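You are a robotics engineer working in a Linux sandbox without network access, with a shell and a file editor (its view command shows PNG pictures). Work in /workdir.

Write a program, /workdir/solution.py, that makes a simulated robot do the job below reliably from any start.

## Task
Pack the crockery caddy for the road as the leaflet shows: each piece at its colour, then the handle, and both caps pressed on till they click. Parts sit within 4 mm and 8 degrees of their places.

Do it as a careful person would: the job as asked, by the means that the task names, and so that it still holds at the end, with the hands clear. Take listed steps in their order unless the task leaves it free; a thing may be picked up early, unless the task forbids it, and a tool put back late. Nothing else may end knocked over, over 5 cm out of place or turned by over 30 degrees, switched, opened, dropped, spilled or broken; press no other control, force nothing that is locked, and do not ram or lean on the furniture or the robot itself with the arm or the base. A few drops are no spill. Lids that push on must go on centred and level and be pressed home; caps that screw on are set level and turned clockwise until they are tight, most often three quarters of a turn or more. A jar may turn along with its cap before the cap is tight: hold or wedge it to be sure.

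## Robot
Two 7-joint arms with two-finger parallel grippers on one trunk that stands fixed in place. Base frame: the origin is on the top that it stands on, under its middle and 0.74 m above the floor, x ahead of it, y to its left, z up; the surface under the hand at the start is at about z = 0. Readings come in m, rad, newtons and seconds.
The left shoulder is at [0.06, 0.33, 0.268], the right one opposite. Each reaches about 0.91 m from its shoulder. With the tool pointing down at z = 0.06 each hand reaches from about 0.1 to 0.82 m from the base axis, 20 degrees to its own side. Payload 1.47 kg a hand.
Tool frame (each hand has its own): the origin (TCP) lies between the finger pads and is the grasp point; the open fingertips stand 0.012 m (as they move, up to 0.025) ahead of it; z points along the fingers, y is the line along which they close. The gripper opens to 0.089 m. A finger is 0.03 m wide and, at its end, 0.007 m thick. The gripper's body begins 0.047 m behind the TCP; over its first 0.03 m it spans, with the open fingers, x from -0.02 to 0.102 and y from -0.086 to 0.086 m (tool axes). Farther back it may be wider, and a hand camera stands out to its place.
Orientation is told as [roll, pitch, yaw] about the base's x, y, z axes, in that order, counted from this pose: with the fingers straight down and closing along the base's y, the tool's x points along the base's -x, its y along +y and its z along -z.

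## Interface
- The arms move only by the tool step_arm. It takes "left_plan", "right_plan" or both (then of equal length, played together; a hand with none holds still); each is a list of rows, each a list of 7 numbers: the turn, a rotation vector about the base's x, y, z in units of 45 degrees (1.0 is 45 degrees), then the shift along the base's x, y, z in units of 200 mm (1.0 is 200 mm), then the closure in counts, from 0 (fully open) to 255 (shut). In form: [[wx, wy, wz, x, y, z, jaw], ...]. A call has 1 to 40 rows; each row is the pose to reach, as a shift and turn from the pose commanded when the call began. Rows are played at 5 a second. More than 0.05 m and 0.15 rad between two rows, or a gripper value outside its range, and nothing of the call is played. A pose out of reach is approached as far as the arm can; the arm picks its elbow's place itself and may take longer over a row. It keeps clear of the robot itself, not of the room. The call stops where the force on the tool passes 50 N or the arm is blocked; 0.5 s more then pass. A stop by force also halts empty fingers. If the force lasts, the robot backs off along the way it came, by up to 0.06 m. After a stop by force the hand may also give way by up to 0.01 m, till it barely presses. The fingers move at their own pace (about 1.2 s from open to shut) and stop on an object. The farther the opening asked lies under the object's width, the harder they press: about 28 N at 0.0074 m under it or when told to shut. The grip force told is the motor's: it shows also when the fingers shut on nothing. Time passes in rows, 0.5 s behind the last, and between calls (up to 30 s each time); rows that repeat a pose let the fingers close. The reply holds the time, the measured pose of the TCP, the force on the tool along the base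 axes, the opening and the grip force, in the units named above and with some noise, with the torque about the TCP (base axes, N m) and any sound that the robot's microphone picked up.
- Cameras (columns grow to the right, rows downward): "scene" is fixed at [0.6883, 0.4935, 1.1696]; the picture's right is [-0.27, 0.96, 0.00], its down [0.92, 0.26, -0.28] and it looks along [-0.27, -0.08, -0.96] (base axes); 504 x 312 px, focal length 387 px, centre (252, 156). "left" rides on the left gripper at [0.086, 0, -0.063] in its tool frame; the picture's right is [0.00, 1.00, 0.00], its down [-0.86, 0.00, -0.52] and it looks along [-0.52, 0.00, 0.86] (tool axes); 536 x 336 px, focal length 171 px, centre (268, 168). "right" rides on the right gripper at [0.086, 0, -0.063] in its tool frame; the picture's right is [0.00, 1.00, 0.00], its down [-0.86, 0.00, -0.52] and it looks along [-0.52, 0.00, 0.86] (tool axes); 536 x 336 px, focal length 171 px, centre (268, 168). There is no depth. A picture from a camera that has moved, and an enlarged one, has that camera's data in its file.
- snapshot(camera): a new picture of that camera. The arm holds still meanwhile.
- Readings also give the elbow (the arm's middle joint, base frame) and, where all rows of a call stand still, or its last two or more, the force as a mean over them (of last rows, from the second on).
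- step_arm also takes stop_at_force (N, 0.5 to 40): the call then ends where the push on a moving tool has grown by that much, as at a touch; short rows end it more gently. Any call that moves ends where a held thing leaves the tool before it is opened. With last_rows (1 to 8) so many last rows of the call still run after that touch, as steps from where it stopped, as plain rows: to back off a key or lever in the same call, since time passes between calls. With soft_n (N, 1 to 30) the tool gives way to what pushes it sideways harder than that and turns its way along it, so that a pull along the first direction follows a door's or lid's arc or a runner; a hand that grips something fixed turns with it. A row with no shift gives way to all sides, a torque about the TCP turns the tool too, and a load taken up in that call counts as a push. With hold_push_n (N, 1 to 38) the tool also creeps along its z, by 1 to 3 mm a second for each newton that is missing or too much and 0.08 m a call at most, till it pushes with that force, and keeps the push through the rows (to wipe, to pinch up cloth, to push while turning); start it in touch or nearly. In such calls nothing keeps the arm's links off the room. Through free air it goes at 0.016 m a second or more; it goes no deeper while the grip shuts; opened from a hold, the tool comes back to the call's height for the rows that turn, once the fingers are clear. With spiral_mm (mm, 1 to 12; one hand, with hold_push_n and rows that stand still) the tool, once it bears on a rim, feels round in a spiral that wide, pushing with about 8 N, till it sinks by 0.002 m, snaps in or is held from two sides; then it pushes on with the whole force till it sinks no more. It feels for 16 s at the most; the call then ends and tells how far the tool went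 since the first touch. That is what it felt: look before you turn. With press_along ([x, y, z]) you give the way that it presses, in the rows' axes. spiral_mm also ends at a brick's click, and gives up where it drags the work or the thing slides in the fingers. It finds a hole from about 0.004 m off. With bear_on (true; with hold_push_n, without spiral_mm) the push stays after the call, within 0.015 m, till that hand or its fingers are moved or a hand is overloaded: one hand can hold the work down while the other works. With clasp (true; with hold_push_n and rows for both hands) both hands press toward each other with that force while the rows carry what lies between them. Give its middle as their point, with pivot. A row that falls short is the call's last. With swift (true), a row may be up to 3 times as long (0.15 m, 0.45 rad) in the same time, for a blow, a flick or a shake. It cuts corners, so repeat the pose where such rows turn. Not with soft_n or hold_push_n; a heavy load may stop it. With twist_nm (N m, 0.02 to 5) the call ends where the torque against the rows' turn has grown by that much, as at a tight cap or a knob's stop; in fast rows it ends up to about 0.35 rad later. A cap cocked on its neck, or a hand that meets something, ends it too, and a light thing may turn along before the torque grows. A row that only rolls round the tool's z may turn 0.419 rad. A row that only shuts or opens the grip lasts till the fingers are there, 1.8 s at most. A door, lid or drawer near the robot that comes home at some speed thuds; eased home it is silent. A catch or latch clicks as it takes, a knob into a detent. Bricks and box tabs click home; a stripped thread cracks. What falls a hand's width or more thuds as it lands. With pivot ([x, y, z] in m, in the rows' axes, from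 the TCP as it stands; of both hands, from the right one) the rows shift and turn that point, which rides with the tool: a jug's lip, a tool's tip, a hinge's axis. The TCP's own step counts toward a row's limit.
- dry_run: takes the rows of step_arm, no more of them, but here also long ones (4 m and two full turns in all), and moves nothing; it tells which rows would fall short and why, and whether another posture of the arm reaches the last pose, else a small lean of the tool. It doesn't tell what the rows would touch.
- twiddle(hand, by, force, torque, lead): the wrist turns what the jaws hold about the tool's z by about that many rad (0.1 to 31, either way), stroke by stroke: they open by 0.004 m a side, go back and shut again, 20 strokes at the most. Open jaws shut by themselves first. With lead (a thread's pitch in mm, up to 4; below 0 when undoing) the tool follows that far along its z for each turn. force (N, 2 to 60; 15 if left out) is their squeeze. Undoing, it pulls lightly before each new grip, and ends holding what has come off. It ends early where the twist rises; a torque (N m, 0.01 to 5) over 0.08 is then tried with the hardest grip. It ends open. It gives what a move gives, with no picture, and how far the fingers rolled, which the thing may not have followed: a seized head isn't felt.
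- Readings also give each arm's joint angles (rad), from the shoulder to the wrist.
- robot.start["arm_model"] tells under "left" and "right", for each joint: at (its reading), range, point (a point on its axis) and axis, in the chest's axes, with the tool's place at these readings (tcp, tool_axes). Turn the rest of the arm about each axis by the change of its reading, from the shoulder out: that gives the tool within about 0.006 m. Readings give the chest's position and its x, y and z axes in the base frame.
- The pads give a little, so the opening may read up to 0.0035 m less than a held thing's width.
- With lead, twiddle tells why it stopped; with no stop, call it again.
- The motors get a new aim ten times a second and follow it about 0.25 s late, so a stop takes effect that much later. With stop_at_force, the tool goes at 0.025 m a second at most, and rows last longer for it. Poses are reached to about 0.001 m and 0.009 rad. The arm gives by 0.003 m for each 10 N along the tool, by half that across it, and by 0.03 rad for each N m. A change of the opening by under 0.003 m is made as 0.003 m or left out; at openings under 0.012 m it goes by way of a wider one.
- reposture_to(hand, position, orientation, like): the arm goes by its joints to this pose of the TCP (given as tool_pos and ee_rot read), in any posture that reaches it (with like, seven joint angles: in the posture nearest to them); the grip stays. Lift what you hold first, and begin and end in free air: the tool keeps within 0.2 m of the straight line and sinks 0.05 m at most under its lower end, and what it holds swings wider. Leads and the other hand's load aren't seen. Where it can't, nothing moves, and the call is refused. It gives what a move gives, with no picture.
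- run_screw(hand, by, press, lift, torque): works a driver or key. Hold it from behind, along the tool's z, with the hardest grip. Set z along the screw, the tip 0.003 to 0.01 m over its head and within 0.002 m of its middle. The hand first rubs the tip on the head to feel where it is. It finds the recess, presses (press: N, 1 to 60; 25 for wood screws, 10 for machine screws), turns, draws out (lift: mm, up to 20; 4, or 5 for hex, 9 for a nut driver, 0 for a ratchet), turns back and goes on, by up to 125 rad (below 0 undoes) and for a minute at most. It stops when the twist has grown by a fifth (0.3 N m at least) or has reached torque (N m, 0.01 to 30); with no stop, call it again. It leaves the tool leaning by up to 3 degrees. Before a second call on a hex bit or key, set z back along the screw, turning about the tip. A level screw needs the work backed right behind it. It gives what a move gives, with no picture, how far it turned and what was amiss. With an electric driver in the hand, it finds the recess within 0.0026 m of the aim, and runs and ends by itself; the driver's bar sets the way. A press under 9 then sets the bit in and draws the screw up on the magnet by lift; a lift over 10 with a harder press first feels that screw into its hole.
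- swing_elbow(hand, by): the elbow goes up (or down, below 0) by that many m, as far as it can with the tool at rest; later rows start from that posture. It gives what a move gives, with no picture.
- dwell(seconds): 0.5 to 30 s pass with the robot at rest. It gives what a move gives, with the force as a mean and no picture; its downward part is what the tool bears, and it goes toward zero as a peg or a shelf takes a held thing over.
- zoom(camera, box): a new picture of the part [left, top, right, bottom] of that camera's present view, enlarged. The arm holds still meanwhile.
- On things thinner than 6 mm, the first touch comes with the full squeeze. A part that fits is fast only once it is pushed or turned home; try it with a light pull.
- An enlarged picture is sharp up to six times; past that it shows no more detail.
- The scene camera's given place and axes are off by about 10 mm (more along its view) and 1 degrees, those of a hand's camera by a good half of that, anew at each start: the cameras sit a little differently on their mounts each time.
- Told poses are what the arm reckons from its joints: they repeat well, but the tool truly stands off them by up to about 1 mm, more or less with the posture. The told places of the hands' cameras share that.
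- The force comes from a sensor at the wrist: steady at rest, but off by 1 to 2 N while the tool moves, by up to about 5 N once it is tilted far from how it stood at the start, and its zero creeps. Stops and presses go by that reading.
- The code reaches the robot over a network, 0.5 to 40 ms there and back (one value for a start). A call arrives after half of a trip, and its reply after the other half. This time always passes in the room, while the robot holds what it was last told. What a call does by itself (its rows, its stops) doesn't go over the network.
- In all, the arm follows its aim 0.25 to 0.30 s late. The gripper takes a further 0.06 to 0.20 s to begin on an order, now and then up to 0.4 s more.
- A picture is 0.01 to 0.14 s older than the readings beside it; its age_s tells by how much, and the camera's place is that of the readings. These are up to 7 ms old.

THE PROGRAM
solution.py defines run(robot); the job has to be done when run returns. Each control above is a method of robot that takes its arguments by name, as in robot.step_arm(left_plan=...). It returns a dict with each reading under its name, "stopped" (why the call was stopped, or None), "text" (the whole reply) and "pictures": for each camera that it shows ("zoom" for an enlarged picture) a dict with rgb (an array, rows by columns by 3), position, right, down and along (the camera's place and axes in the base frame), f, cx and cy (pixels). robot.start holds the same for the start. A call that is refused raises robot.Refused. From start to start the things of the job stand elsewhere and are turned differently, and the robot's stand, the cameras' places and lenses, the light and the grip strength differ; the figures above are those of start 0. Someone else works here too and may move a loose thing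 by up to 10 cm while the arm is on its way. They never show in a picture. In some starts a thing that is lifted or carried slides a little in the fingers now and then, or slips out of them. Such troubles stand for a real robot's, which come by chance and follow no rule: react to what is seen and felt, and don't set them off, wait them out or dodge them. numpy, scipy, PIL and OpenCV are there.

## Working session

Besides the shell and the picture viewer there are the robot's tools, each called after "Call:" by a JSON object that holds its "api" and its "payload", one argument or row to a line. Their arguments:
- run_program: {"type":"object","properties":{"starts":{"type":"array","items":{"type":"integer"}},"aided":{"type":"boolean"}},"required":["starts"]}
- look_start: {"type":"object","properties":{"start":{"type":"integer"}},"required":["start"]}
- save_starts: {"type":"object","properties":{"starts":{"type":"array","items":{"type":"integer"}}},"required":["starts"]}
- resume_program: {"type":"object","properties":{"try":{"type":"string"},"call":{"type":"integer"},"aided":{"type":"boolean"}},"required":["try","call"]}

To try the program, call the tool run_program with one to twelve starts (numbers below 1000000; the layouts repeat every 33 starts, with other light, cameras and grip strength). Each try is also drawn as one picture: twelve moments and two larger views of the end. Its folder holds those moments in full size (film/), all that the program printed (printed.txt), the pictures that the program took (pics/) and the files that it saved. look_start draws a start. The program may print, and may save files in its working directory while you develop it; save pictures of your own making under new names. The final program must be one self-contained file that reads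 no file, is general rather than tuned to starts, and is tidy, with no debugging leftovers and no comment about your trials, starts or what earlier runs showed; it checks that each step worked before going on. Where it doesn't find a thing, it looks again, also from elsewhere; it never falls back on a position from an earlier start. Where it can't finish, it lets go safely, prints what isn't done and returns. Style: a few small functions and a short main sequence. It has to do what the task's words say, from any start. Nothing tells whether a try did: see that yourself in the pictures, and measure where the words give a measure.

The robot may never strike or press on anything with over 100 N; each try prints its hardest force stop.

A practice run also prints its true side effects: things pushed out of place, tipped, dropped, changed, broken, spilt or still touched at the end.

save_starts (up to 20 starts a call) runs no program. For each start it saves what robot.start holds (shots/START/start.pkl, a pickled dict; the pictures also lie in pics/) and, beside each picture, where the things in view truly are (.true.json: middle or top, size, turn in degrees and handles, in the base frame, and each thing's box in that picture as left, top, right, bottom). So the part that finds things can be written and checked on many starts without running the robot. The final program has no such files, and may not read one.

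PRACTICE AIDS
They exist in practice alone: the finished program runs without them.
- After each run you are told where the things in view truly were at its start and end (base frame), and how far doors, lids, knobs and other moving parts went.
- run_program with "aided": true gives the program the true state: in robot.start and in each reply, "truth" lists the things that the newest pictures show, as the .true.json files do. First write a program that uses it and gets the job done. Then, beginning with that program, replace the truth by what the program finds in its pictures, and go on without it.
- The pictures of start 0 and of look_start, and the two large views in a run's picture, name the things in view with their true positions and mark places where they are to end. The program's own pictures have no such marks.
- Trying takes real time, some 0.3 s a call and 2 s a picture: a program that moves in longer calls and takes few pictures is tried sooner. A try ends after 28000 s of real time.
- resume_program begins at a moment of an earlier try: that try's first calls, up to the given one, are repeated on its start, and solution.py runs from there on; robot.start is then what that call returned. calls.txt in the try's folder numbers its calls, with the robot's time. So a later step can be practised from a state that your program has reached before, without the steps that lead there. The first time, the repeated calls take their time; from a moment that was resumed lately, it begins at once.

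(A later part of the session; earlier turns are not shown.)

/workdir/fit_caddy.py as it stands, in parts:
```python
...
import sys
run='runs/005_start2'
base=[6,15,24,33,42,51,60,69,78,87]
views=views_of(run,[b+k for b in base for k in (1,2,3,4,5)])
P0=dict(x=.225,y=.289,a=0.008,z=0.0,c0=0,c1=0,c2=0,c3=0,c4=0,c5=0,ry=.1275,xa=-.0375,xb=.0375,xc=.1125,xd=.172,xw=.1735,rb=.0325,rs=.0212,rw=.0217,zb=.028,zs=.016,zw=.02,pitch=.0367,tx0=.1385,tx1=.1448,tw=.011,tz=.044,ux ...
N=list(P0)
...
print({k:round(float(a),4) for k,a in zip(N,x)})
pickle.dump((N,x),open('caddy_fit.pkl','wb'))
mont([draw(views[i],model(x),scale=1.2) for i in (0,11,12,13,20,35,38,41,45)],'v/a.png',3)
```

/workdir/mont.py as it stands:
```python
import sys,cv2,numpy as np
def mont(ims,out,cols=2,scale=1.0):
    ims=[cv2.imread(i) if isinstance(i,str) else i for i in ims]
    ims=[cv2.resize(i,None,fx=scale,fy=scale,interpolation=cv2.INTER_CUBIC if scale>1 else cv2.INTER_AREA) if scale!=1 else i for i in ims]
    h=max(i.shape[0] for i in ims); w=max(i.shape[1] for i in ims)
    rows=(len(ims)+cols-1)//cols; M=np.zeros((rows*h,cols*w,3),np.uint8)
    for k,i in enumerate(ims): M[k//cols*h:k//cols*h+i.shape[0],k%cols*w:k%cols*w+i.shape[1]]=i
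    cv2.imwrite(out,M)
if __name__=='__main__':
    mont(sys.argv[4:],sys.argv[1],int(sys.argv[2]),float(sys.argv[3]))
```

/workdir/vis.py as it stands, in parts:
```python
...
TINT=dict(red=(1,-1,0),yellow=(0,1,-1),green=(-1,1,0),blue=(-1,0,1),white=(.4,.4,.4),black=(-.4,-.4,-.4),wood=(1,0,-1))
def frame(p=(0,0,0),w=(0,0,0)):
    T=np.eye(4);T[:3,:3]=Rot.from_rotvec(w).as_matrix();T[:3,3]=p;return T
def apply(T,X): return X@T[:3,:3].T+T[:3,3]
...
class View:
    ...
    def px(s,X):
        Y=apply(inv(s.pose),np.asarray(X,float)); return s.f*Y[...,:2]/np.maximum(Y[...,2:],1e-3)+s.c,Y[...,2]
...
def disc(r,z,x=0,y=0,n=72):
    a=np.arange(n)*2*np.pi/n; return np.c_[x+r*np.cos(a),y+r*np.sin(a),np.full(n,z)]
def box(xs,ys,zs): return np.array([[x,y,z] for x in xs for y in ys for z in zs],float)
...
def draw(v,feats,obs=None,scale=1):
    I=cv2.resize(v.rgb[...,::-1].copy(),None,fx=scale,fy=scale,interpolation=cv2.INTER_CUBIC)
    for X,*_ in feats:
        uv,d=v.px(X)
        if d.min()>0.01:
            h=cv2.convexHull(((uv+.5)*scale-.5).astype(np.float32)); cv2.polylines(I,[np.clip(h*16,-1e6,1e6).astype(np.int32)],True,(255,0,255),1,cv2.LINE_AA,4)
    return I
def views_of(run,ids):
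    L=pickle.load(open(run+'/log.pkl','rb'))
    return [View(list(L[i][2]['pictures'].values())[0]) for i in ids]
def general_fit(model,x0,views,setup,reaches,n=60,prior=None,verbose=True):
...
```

View /workdir/v/a.png

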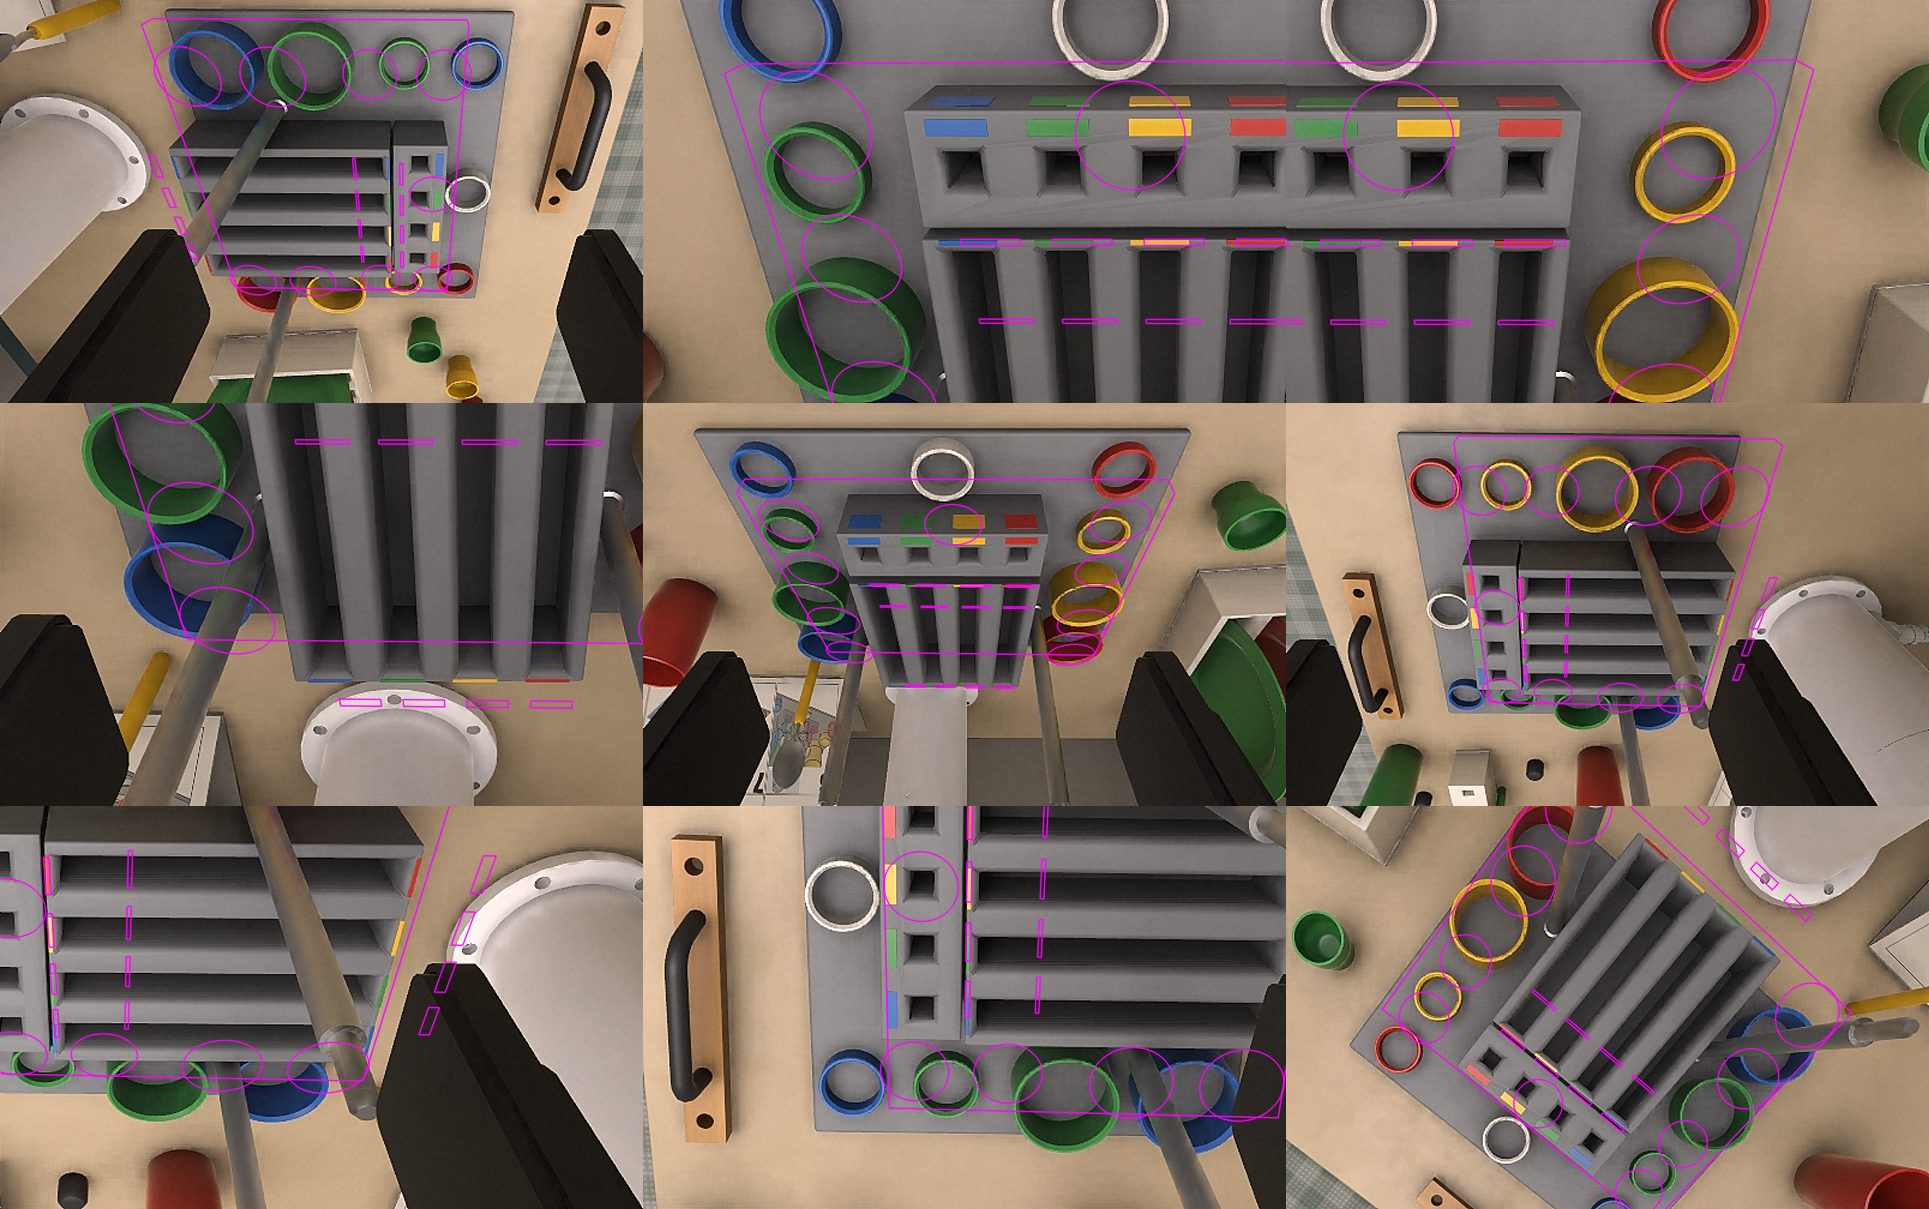

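```bash
cd /workdir; sed -i 's/P0=dict(x=.225,y=.289/P0=dict(x=.252,y=.295/' fit_caddy.py; time python3 fit_caddy.py
```

```text
reach 0.015 n 5231 med 0.784
reach 0.01 n 5952 med 0.261
reach 0.006 n 5934 med 0.25
reach 0.004 n 5903 med 0.209
reach 0.005 n 17560 med 0.168
reach 0.004 n 17540 med 0.162
reach 0.003 n 17501 med 0.161
reach 0.002 n 17456 med 0.156
reach 0.0015 n 17450 med 0.153
reach 0.001 n 17433 med 0.149
{'x': 0.2524, 'y': 0.2998, 'a': -0.0004, 'z': -0.0, 'c0': 0.006, 'c1': 0.0041, 'c2': 0.0091, 'c3': 0.0066, 'c4': -0.0024, 'c5': -0.0007, 'ry': 0.1248, 'xa': -0.0324, 'xb': 0.0414, 'xc': 0.1133, 'xd': 0.1711, 'xw': 0.1733, 'rb': 0.0318, 'rs': 0.0206, 'rw': 0.0212, 'zb': 0.0331, 'zs': 0.0171, 'zw': 0.0215, 'pitch': 0.036, 'tx0': 0.1391, 'tx1': 0.1451, 'tw': 0.011, 'tz': 0.0518, 'ux0': 0.0997, 'ux1': 0.1022, 'uz': 0.0577, 'vx0': -0.0699, 'vx1': -0.067, 'bx0': -0.0711, 'bx1': 0.1977, 'by': 0.1643, 'bz': 0.0065}
real	0m37.487s
user	0m42.262s
sys	0m0.352s
```

View /workdir/v/a.png

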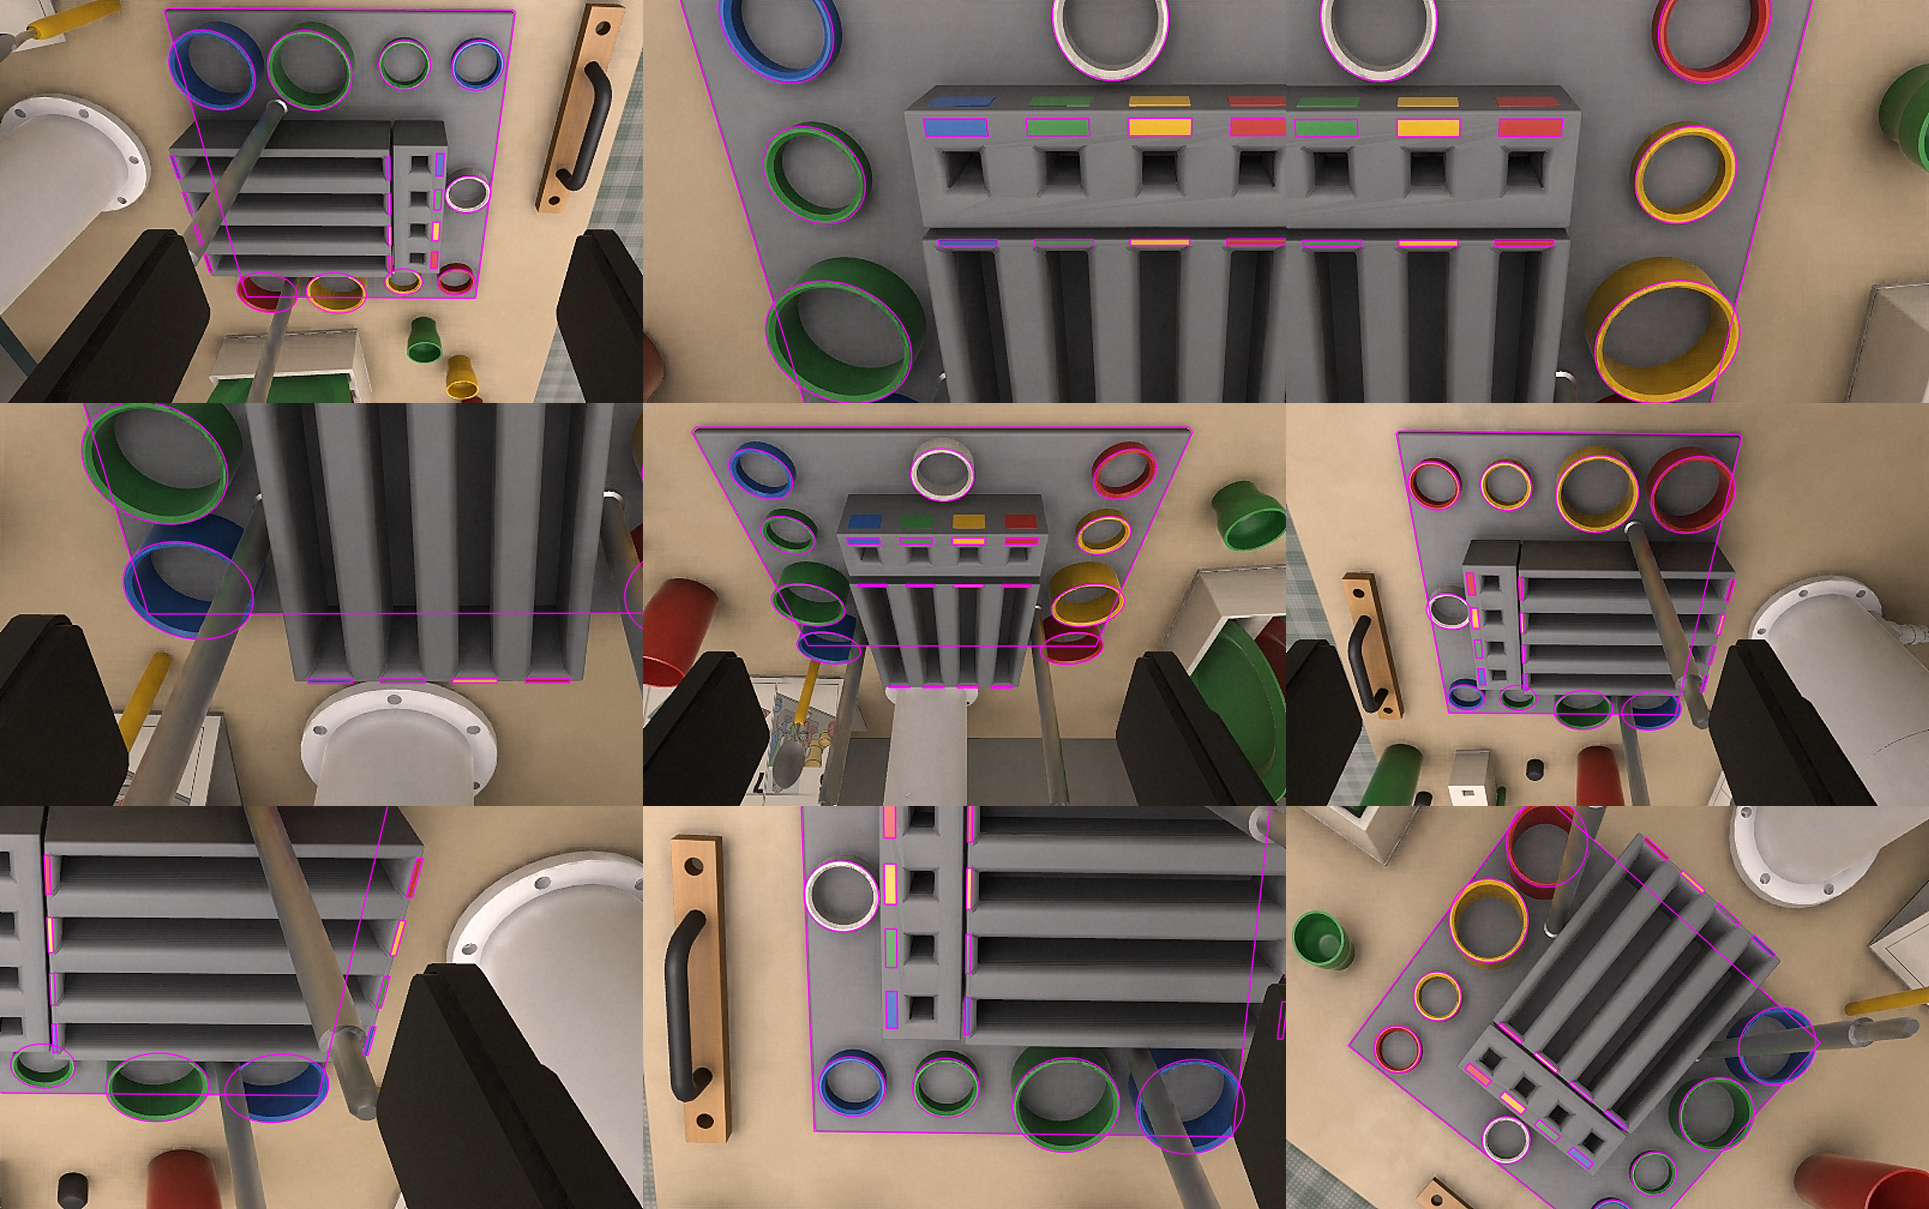

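```bash
cd /workdir; cat > fit2.py <<'E'
from vis import *
from mont import mont
N,xc=pickle.load(open('caddy_fit.pkl','rb')); pc=dict(zip(N,xc)); T=frame((pc['x'],pc['y'],0),(0,0,pc['a'])); fix=frame(xc[4:7],xc[7:10])
run='runs/005_start2'; base=[6,15,24,33,42,51,60,69,78,87]
def V(ids):
    vs=views_of(run,ids)
    for v in vs: v.fix=fix
    return vs
def ortho(v,T,z,xr,yr,res):
    xs=np.arange(*xr,res);ys=np.arange(*yr,res)
    X=np.stack(np.meshgrid(xs,ys,[z],indexing='ij'),-1)[:,:,0]
    uv=v.px(apply(T,X))[0].astype(np.float32)
    I=cv2.remap(v.rgb[...,::-1].copy(),uv[...,0],uv[...,1],cv2.INTER_CUBIC)
    for x in np.arange(np.ceil(xr[0]*100),xr[1]*100):
        r=int((x/100-xr[0])/res); cv2.line(I,(0,r),(12,r),(0,255,255)); cv2.putText(I,'%d'%(x*10),(14,r+4),0,.4,(0,255,255))
        for y in np.arange(np.ceil(yr[0]*100),yr[1]*100): cv2.circle(I,(int((y/100-yr[0])/res),r),1,(255,0,255),-1)
    for y in np.arange(np.ceil(yr[0]*100),yr[1]*100):
        c=int((y/100-yr[0])/res); cv2.putText(I,'%d'%(y*10),(c-10,12),0,.4,(0,255,255))
    return I
if __name__=='__main__':
    vs=V([b+k for b in base for k in (6,7)])
    P0=dict(x=0.0035,y=.085,zs=.185,zt=.205,rp=.0045,rs=.0065,rt=.003,ch=.003,y0=0); M=list(P0)
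    def model(x):
        p=dict(zip(M,x));F=[]
        for s in (-1,1):
            y=s*p['y']+p['y0']
            F+=[(np.r_[disc(p['rp'],p['zs'],p['x'],y),disc(p['rp'],p['zt']-p['ch'],p['x'],y),disc(p['rt'],p['zt'],p['x'],y)],None),(np.r_[disc(p['rs'],p['zs'],p['x'],y),disc(p['rs'],.14,p['x'],y)],None)]
        return [(apply(T,X),t) for X,t in F]
    x0=np.array(list(P0.values()))
    x,_=general_fit(model,x0,vs,lambda x:0,[.005,.004,.003,.002,.0015,.001,.001],prior=np.array([10,10,10,10,3000,3000,3000,3000,10]))
    print({k:round(float(a),4) for k,a in zip(M,x)})
    ims=[draw(vs[i],model(x)) for i in (0,2,4,5,10,11,13,15)]
    v=V([26,27,71,72])
    ims+=[ortho(v[0],T,.0518,(.095,.162),(-.02,.087),.0002),ortho(v[0],T,.0577,(.05,.117),(-.02,.087),.0002),ortho(v[0],T,.0215,(.14,.207),(-.05,.057),.0002),ortho(v[3],T,.0331,(0.008,.075),(-.17,-.063),.0002)]
    mont(ims,'v/a.png',3,1.15)
E
time python3 fit2.py
```

```text
reach 0.005 n 1808 med 0.229
reach 0.004 n 1786 med 0.248
reach 0.003 n 1769 med 0.217
reach 0.002 n 1713 med 0.167
reach 0.0015 n 1695 med 0.146
reach 0.001 n 1647 med 0.132
reach 0.001 n 1650 med 0.134
{'x': 0.0043, 'y': 0.0838, 'zs': 0.1805, 'zt': 0.2054, 'rp': 0.0045, 'rs': 0.007, 'rt': 0.003, 'ch': 0.002, 'y0': -0.0002}
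real	0m2.838s
user	0m3.138s
sys	0m0.246s
```

View /workdir/v/a.png

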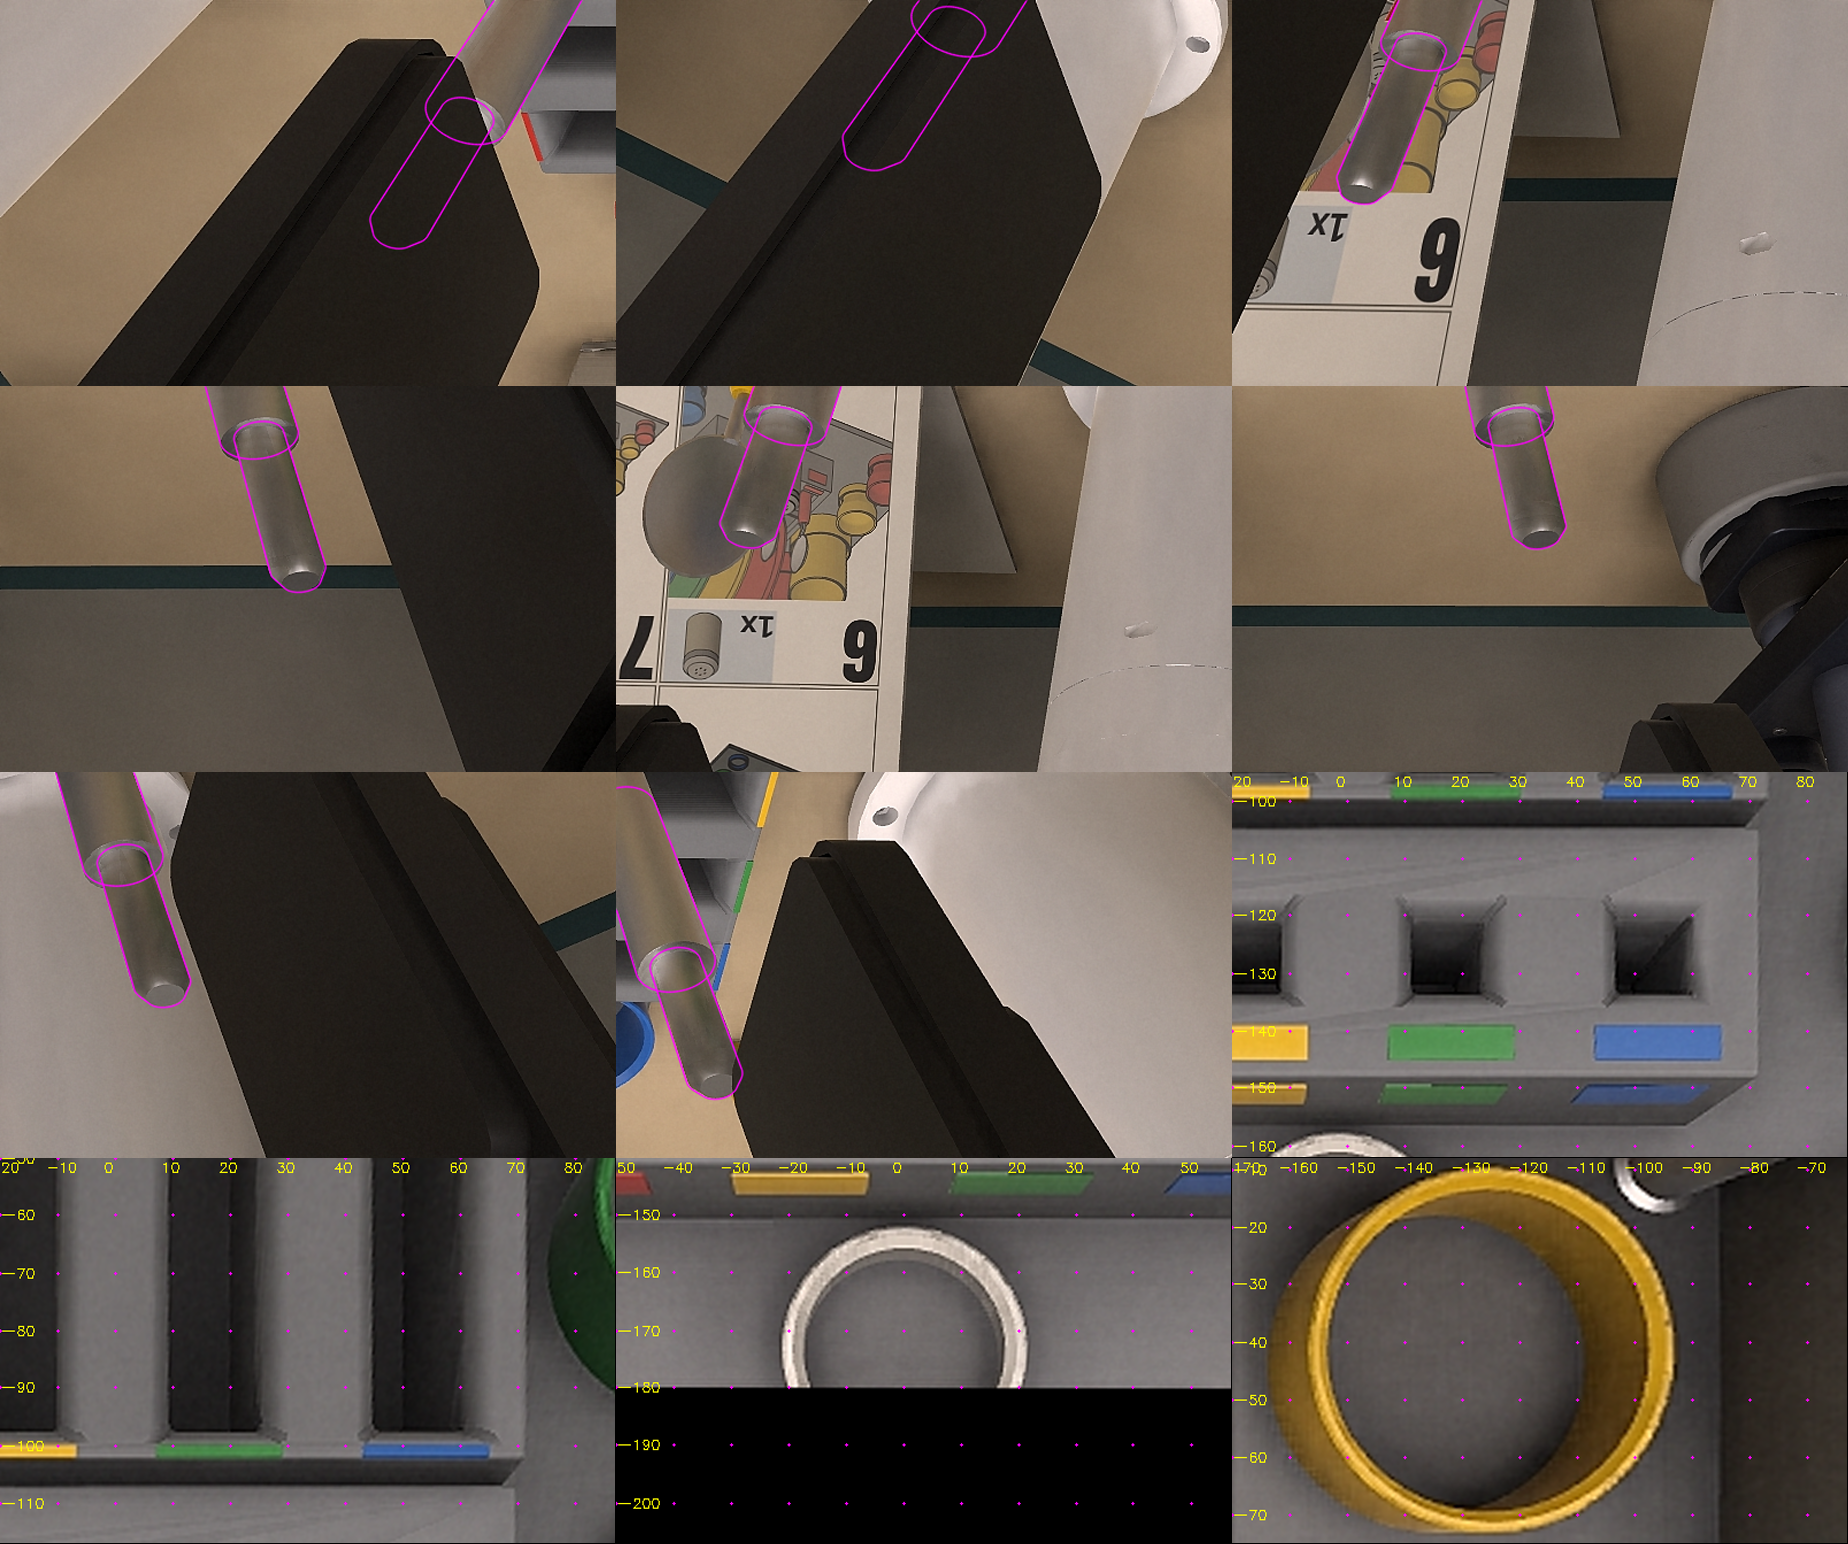

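```bash
cd /workdir; cat > fit3.py <<'E'
from vis import *
from mont import mont
COL=['red','yellow','green','blue']
def caddy_feats(dz=0):
    F=[]
    for c,x,s,r,z in [('red',-.0487,-1,.0318,.033),('yellow',.0251,-1,.0318,.033),('yellow',.097,-1,.0206,.017),('red',.155,-1,.0206,.017),('blue',-.0487,1,.0318,.033),('green',.0251,1,.0318,.033),('green',.097,1,.0206,.017),('blue',.155,1,.0206,.017),('white',.157,0,.0212,.0215)]:
        F.append((disc(r,z+dz,x,s*.1249),TINT[c]))
    for k,c in enumerate(COL):
        y=(k-1.5)*.036; ys=(y-.011,y+.011)
        F+=[(box((.1229,.1289),ys,[.0518+dz]),TINT[c]),(box((.0833,.086),ys,[.0577+dz]),TINT[c]),(box((-.086,-.0833),ys,[.0577+dz]),TINT[c])]
    return F
def calib(views,x0,dz=0,verbose=False):
    F=caddy_feats(dz)
    def model(x): return [(apply(frame((x[0],x[1],0),(0,0,x[2])),X),t) for X,t in F]
    def setup(x):
        for v in views: v.fix=frame(x[3:6],x[6:9])
    x,_=general_fit(model,np.r_[x0,np.zeros(6)],views,setup,[.015,.01,.006,.003,.002,.001],prior=np.full(9,10.),n=20,verbose=verbose)
    return x
def calib_scene(views,xc,x0):
    F=[(apply(frame((xc[0],xc[1],0),(0,0,xc[2])),X),t) for X,t in caddy_feats()]
    def setup(x):
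        for v in views: v.fix=frame(x[0:3],x[3:6])
    return general_fit(lambda x:F,x0,views,setup,[.02,.015,.01,.006,.003,.002,.001],prior=np.r_[[100]*3,[60]*3],n=20,verbose=True)[0]
if __name__=='__main__':
    run='runs/004_start16'
    vs=views_of(run,[30,31,32,79,80,81,82,83,86,87,88,89,90,93,107,114,106,92,96,113,120,127])
    for x0 in [(.275,.30,0),(.26,.31,0),(.25,.30,0)]:
        x=calib(vs,x0); print(x)
    x=calib(vs,x[:3],verbose=True)
    sv=views_of(run,[3,5,7,9,135,139,140,143,141]); xs=calib_scene(sv,x,np.zeros(6)); print(xs)
    pickle.dump((x,xs),open('cal16.pkl','wb'))
    F=[(apply(frame((x[0],x[1],0),(0,0,x[2])),X),t) for X,t in caddy_feats()]
    mont([draw(v,F) for v in [vs[0],vs[3],vs[8],sv[0],sv[5],sv[6]]],'v/a.png',3)
E
time python3 fit3.py
```

```text
[ 0.269   0.2987  0.0047 -0.0023 -0.0034  0.0055 -0.0076  0.     -0.0011]
[ 0.269   0.2987  0.0046 -0.0022 -0.0034  0.0055 -0.0076  0.     -0.0011]
[ 0.269   0.2987  0.0047 -0.0023 -0.0034  0.0055 -0.0076  0.0001 -0.0011]
reach 0.015 n 5369 med 0.41
reach 0.01 n 5381 med 0.335
reach 0.006 n 5254 med 0.306
reach 0.003 n 5153 med 0.285
reach 0.002 n 5143 med 0.276
reach 0.001 n 5124 med 0.273
reach 0.02 n 1487 med 1.55
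reach 0.015 n 1639 med 0.804
reach 0.01 n 1631 med 0.764
reach 0.006 n 1576 med 0.602
reach 0.003 n 1464 med 0.454
reach 0.002 n 1447 med 0.448
reach 0.001 n 1444 med 0.445
[ 0.0048  0.0029 -0.0059 -0.001  -0.0136 -0.0105]
real	0m19.712s
user	0m28.746s
sys	0m0.251s
```

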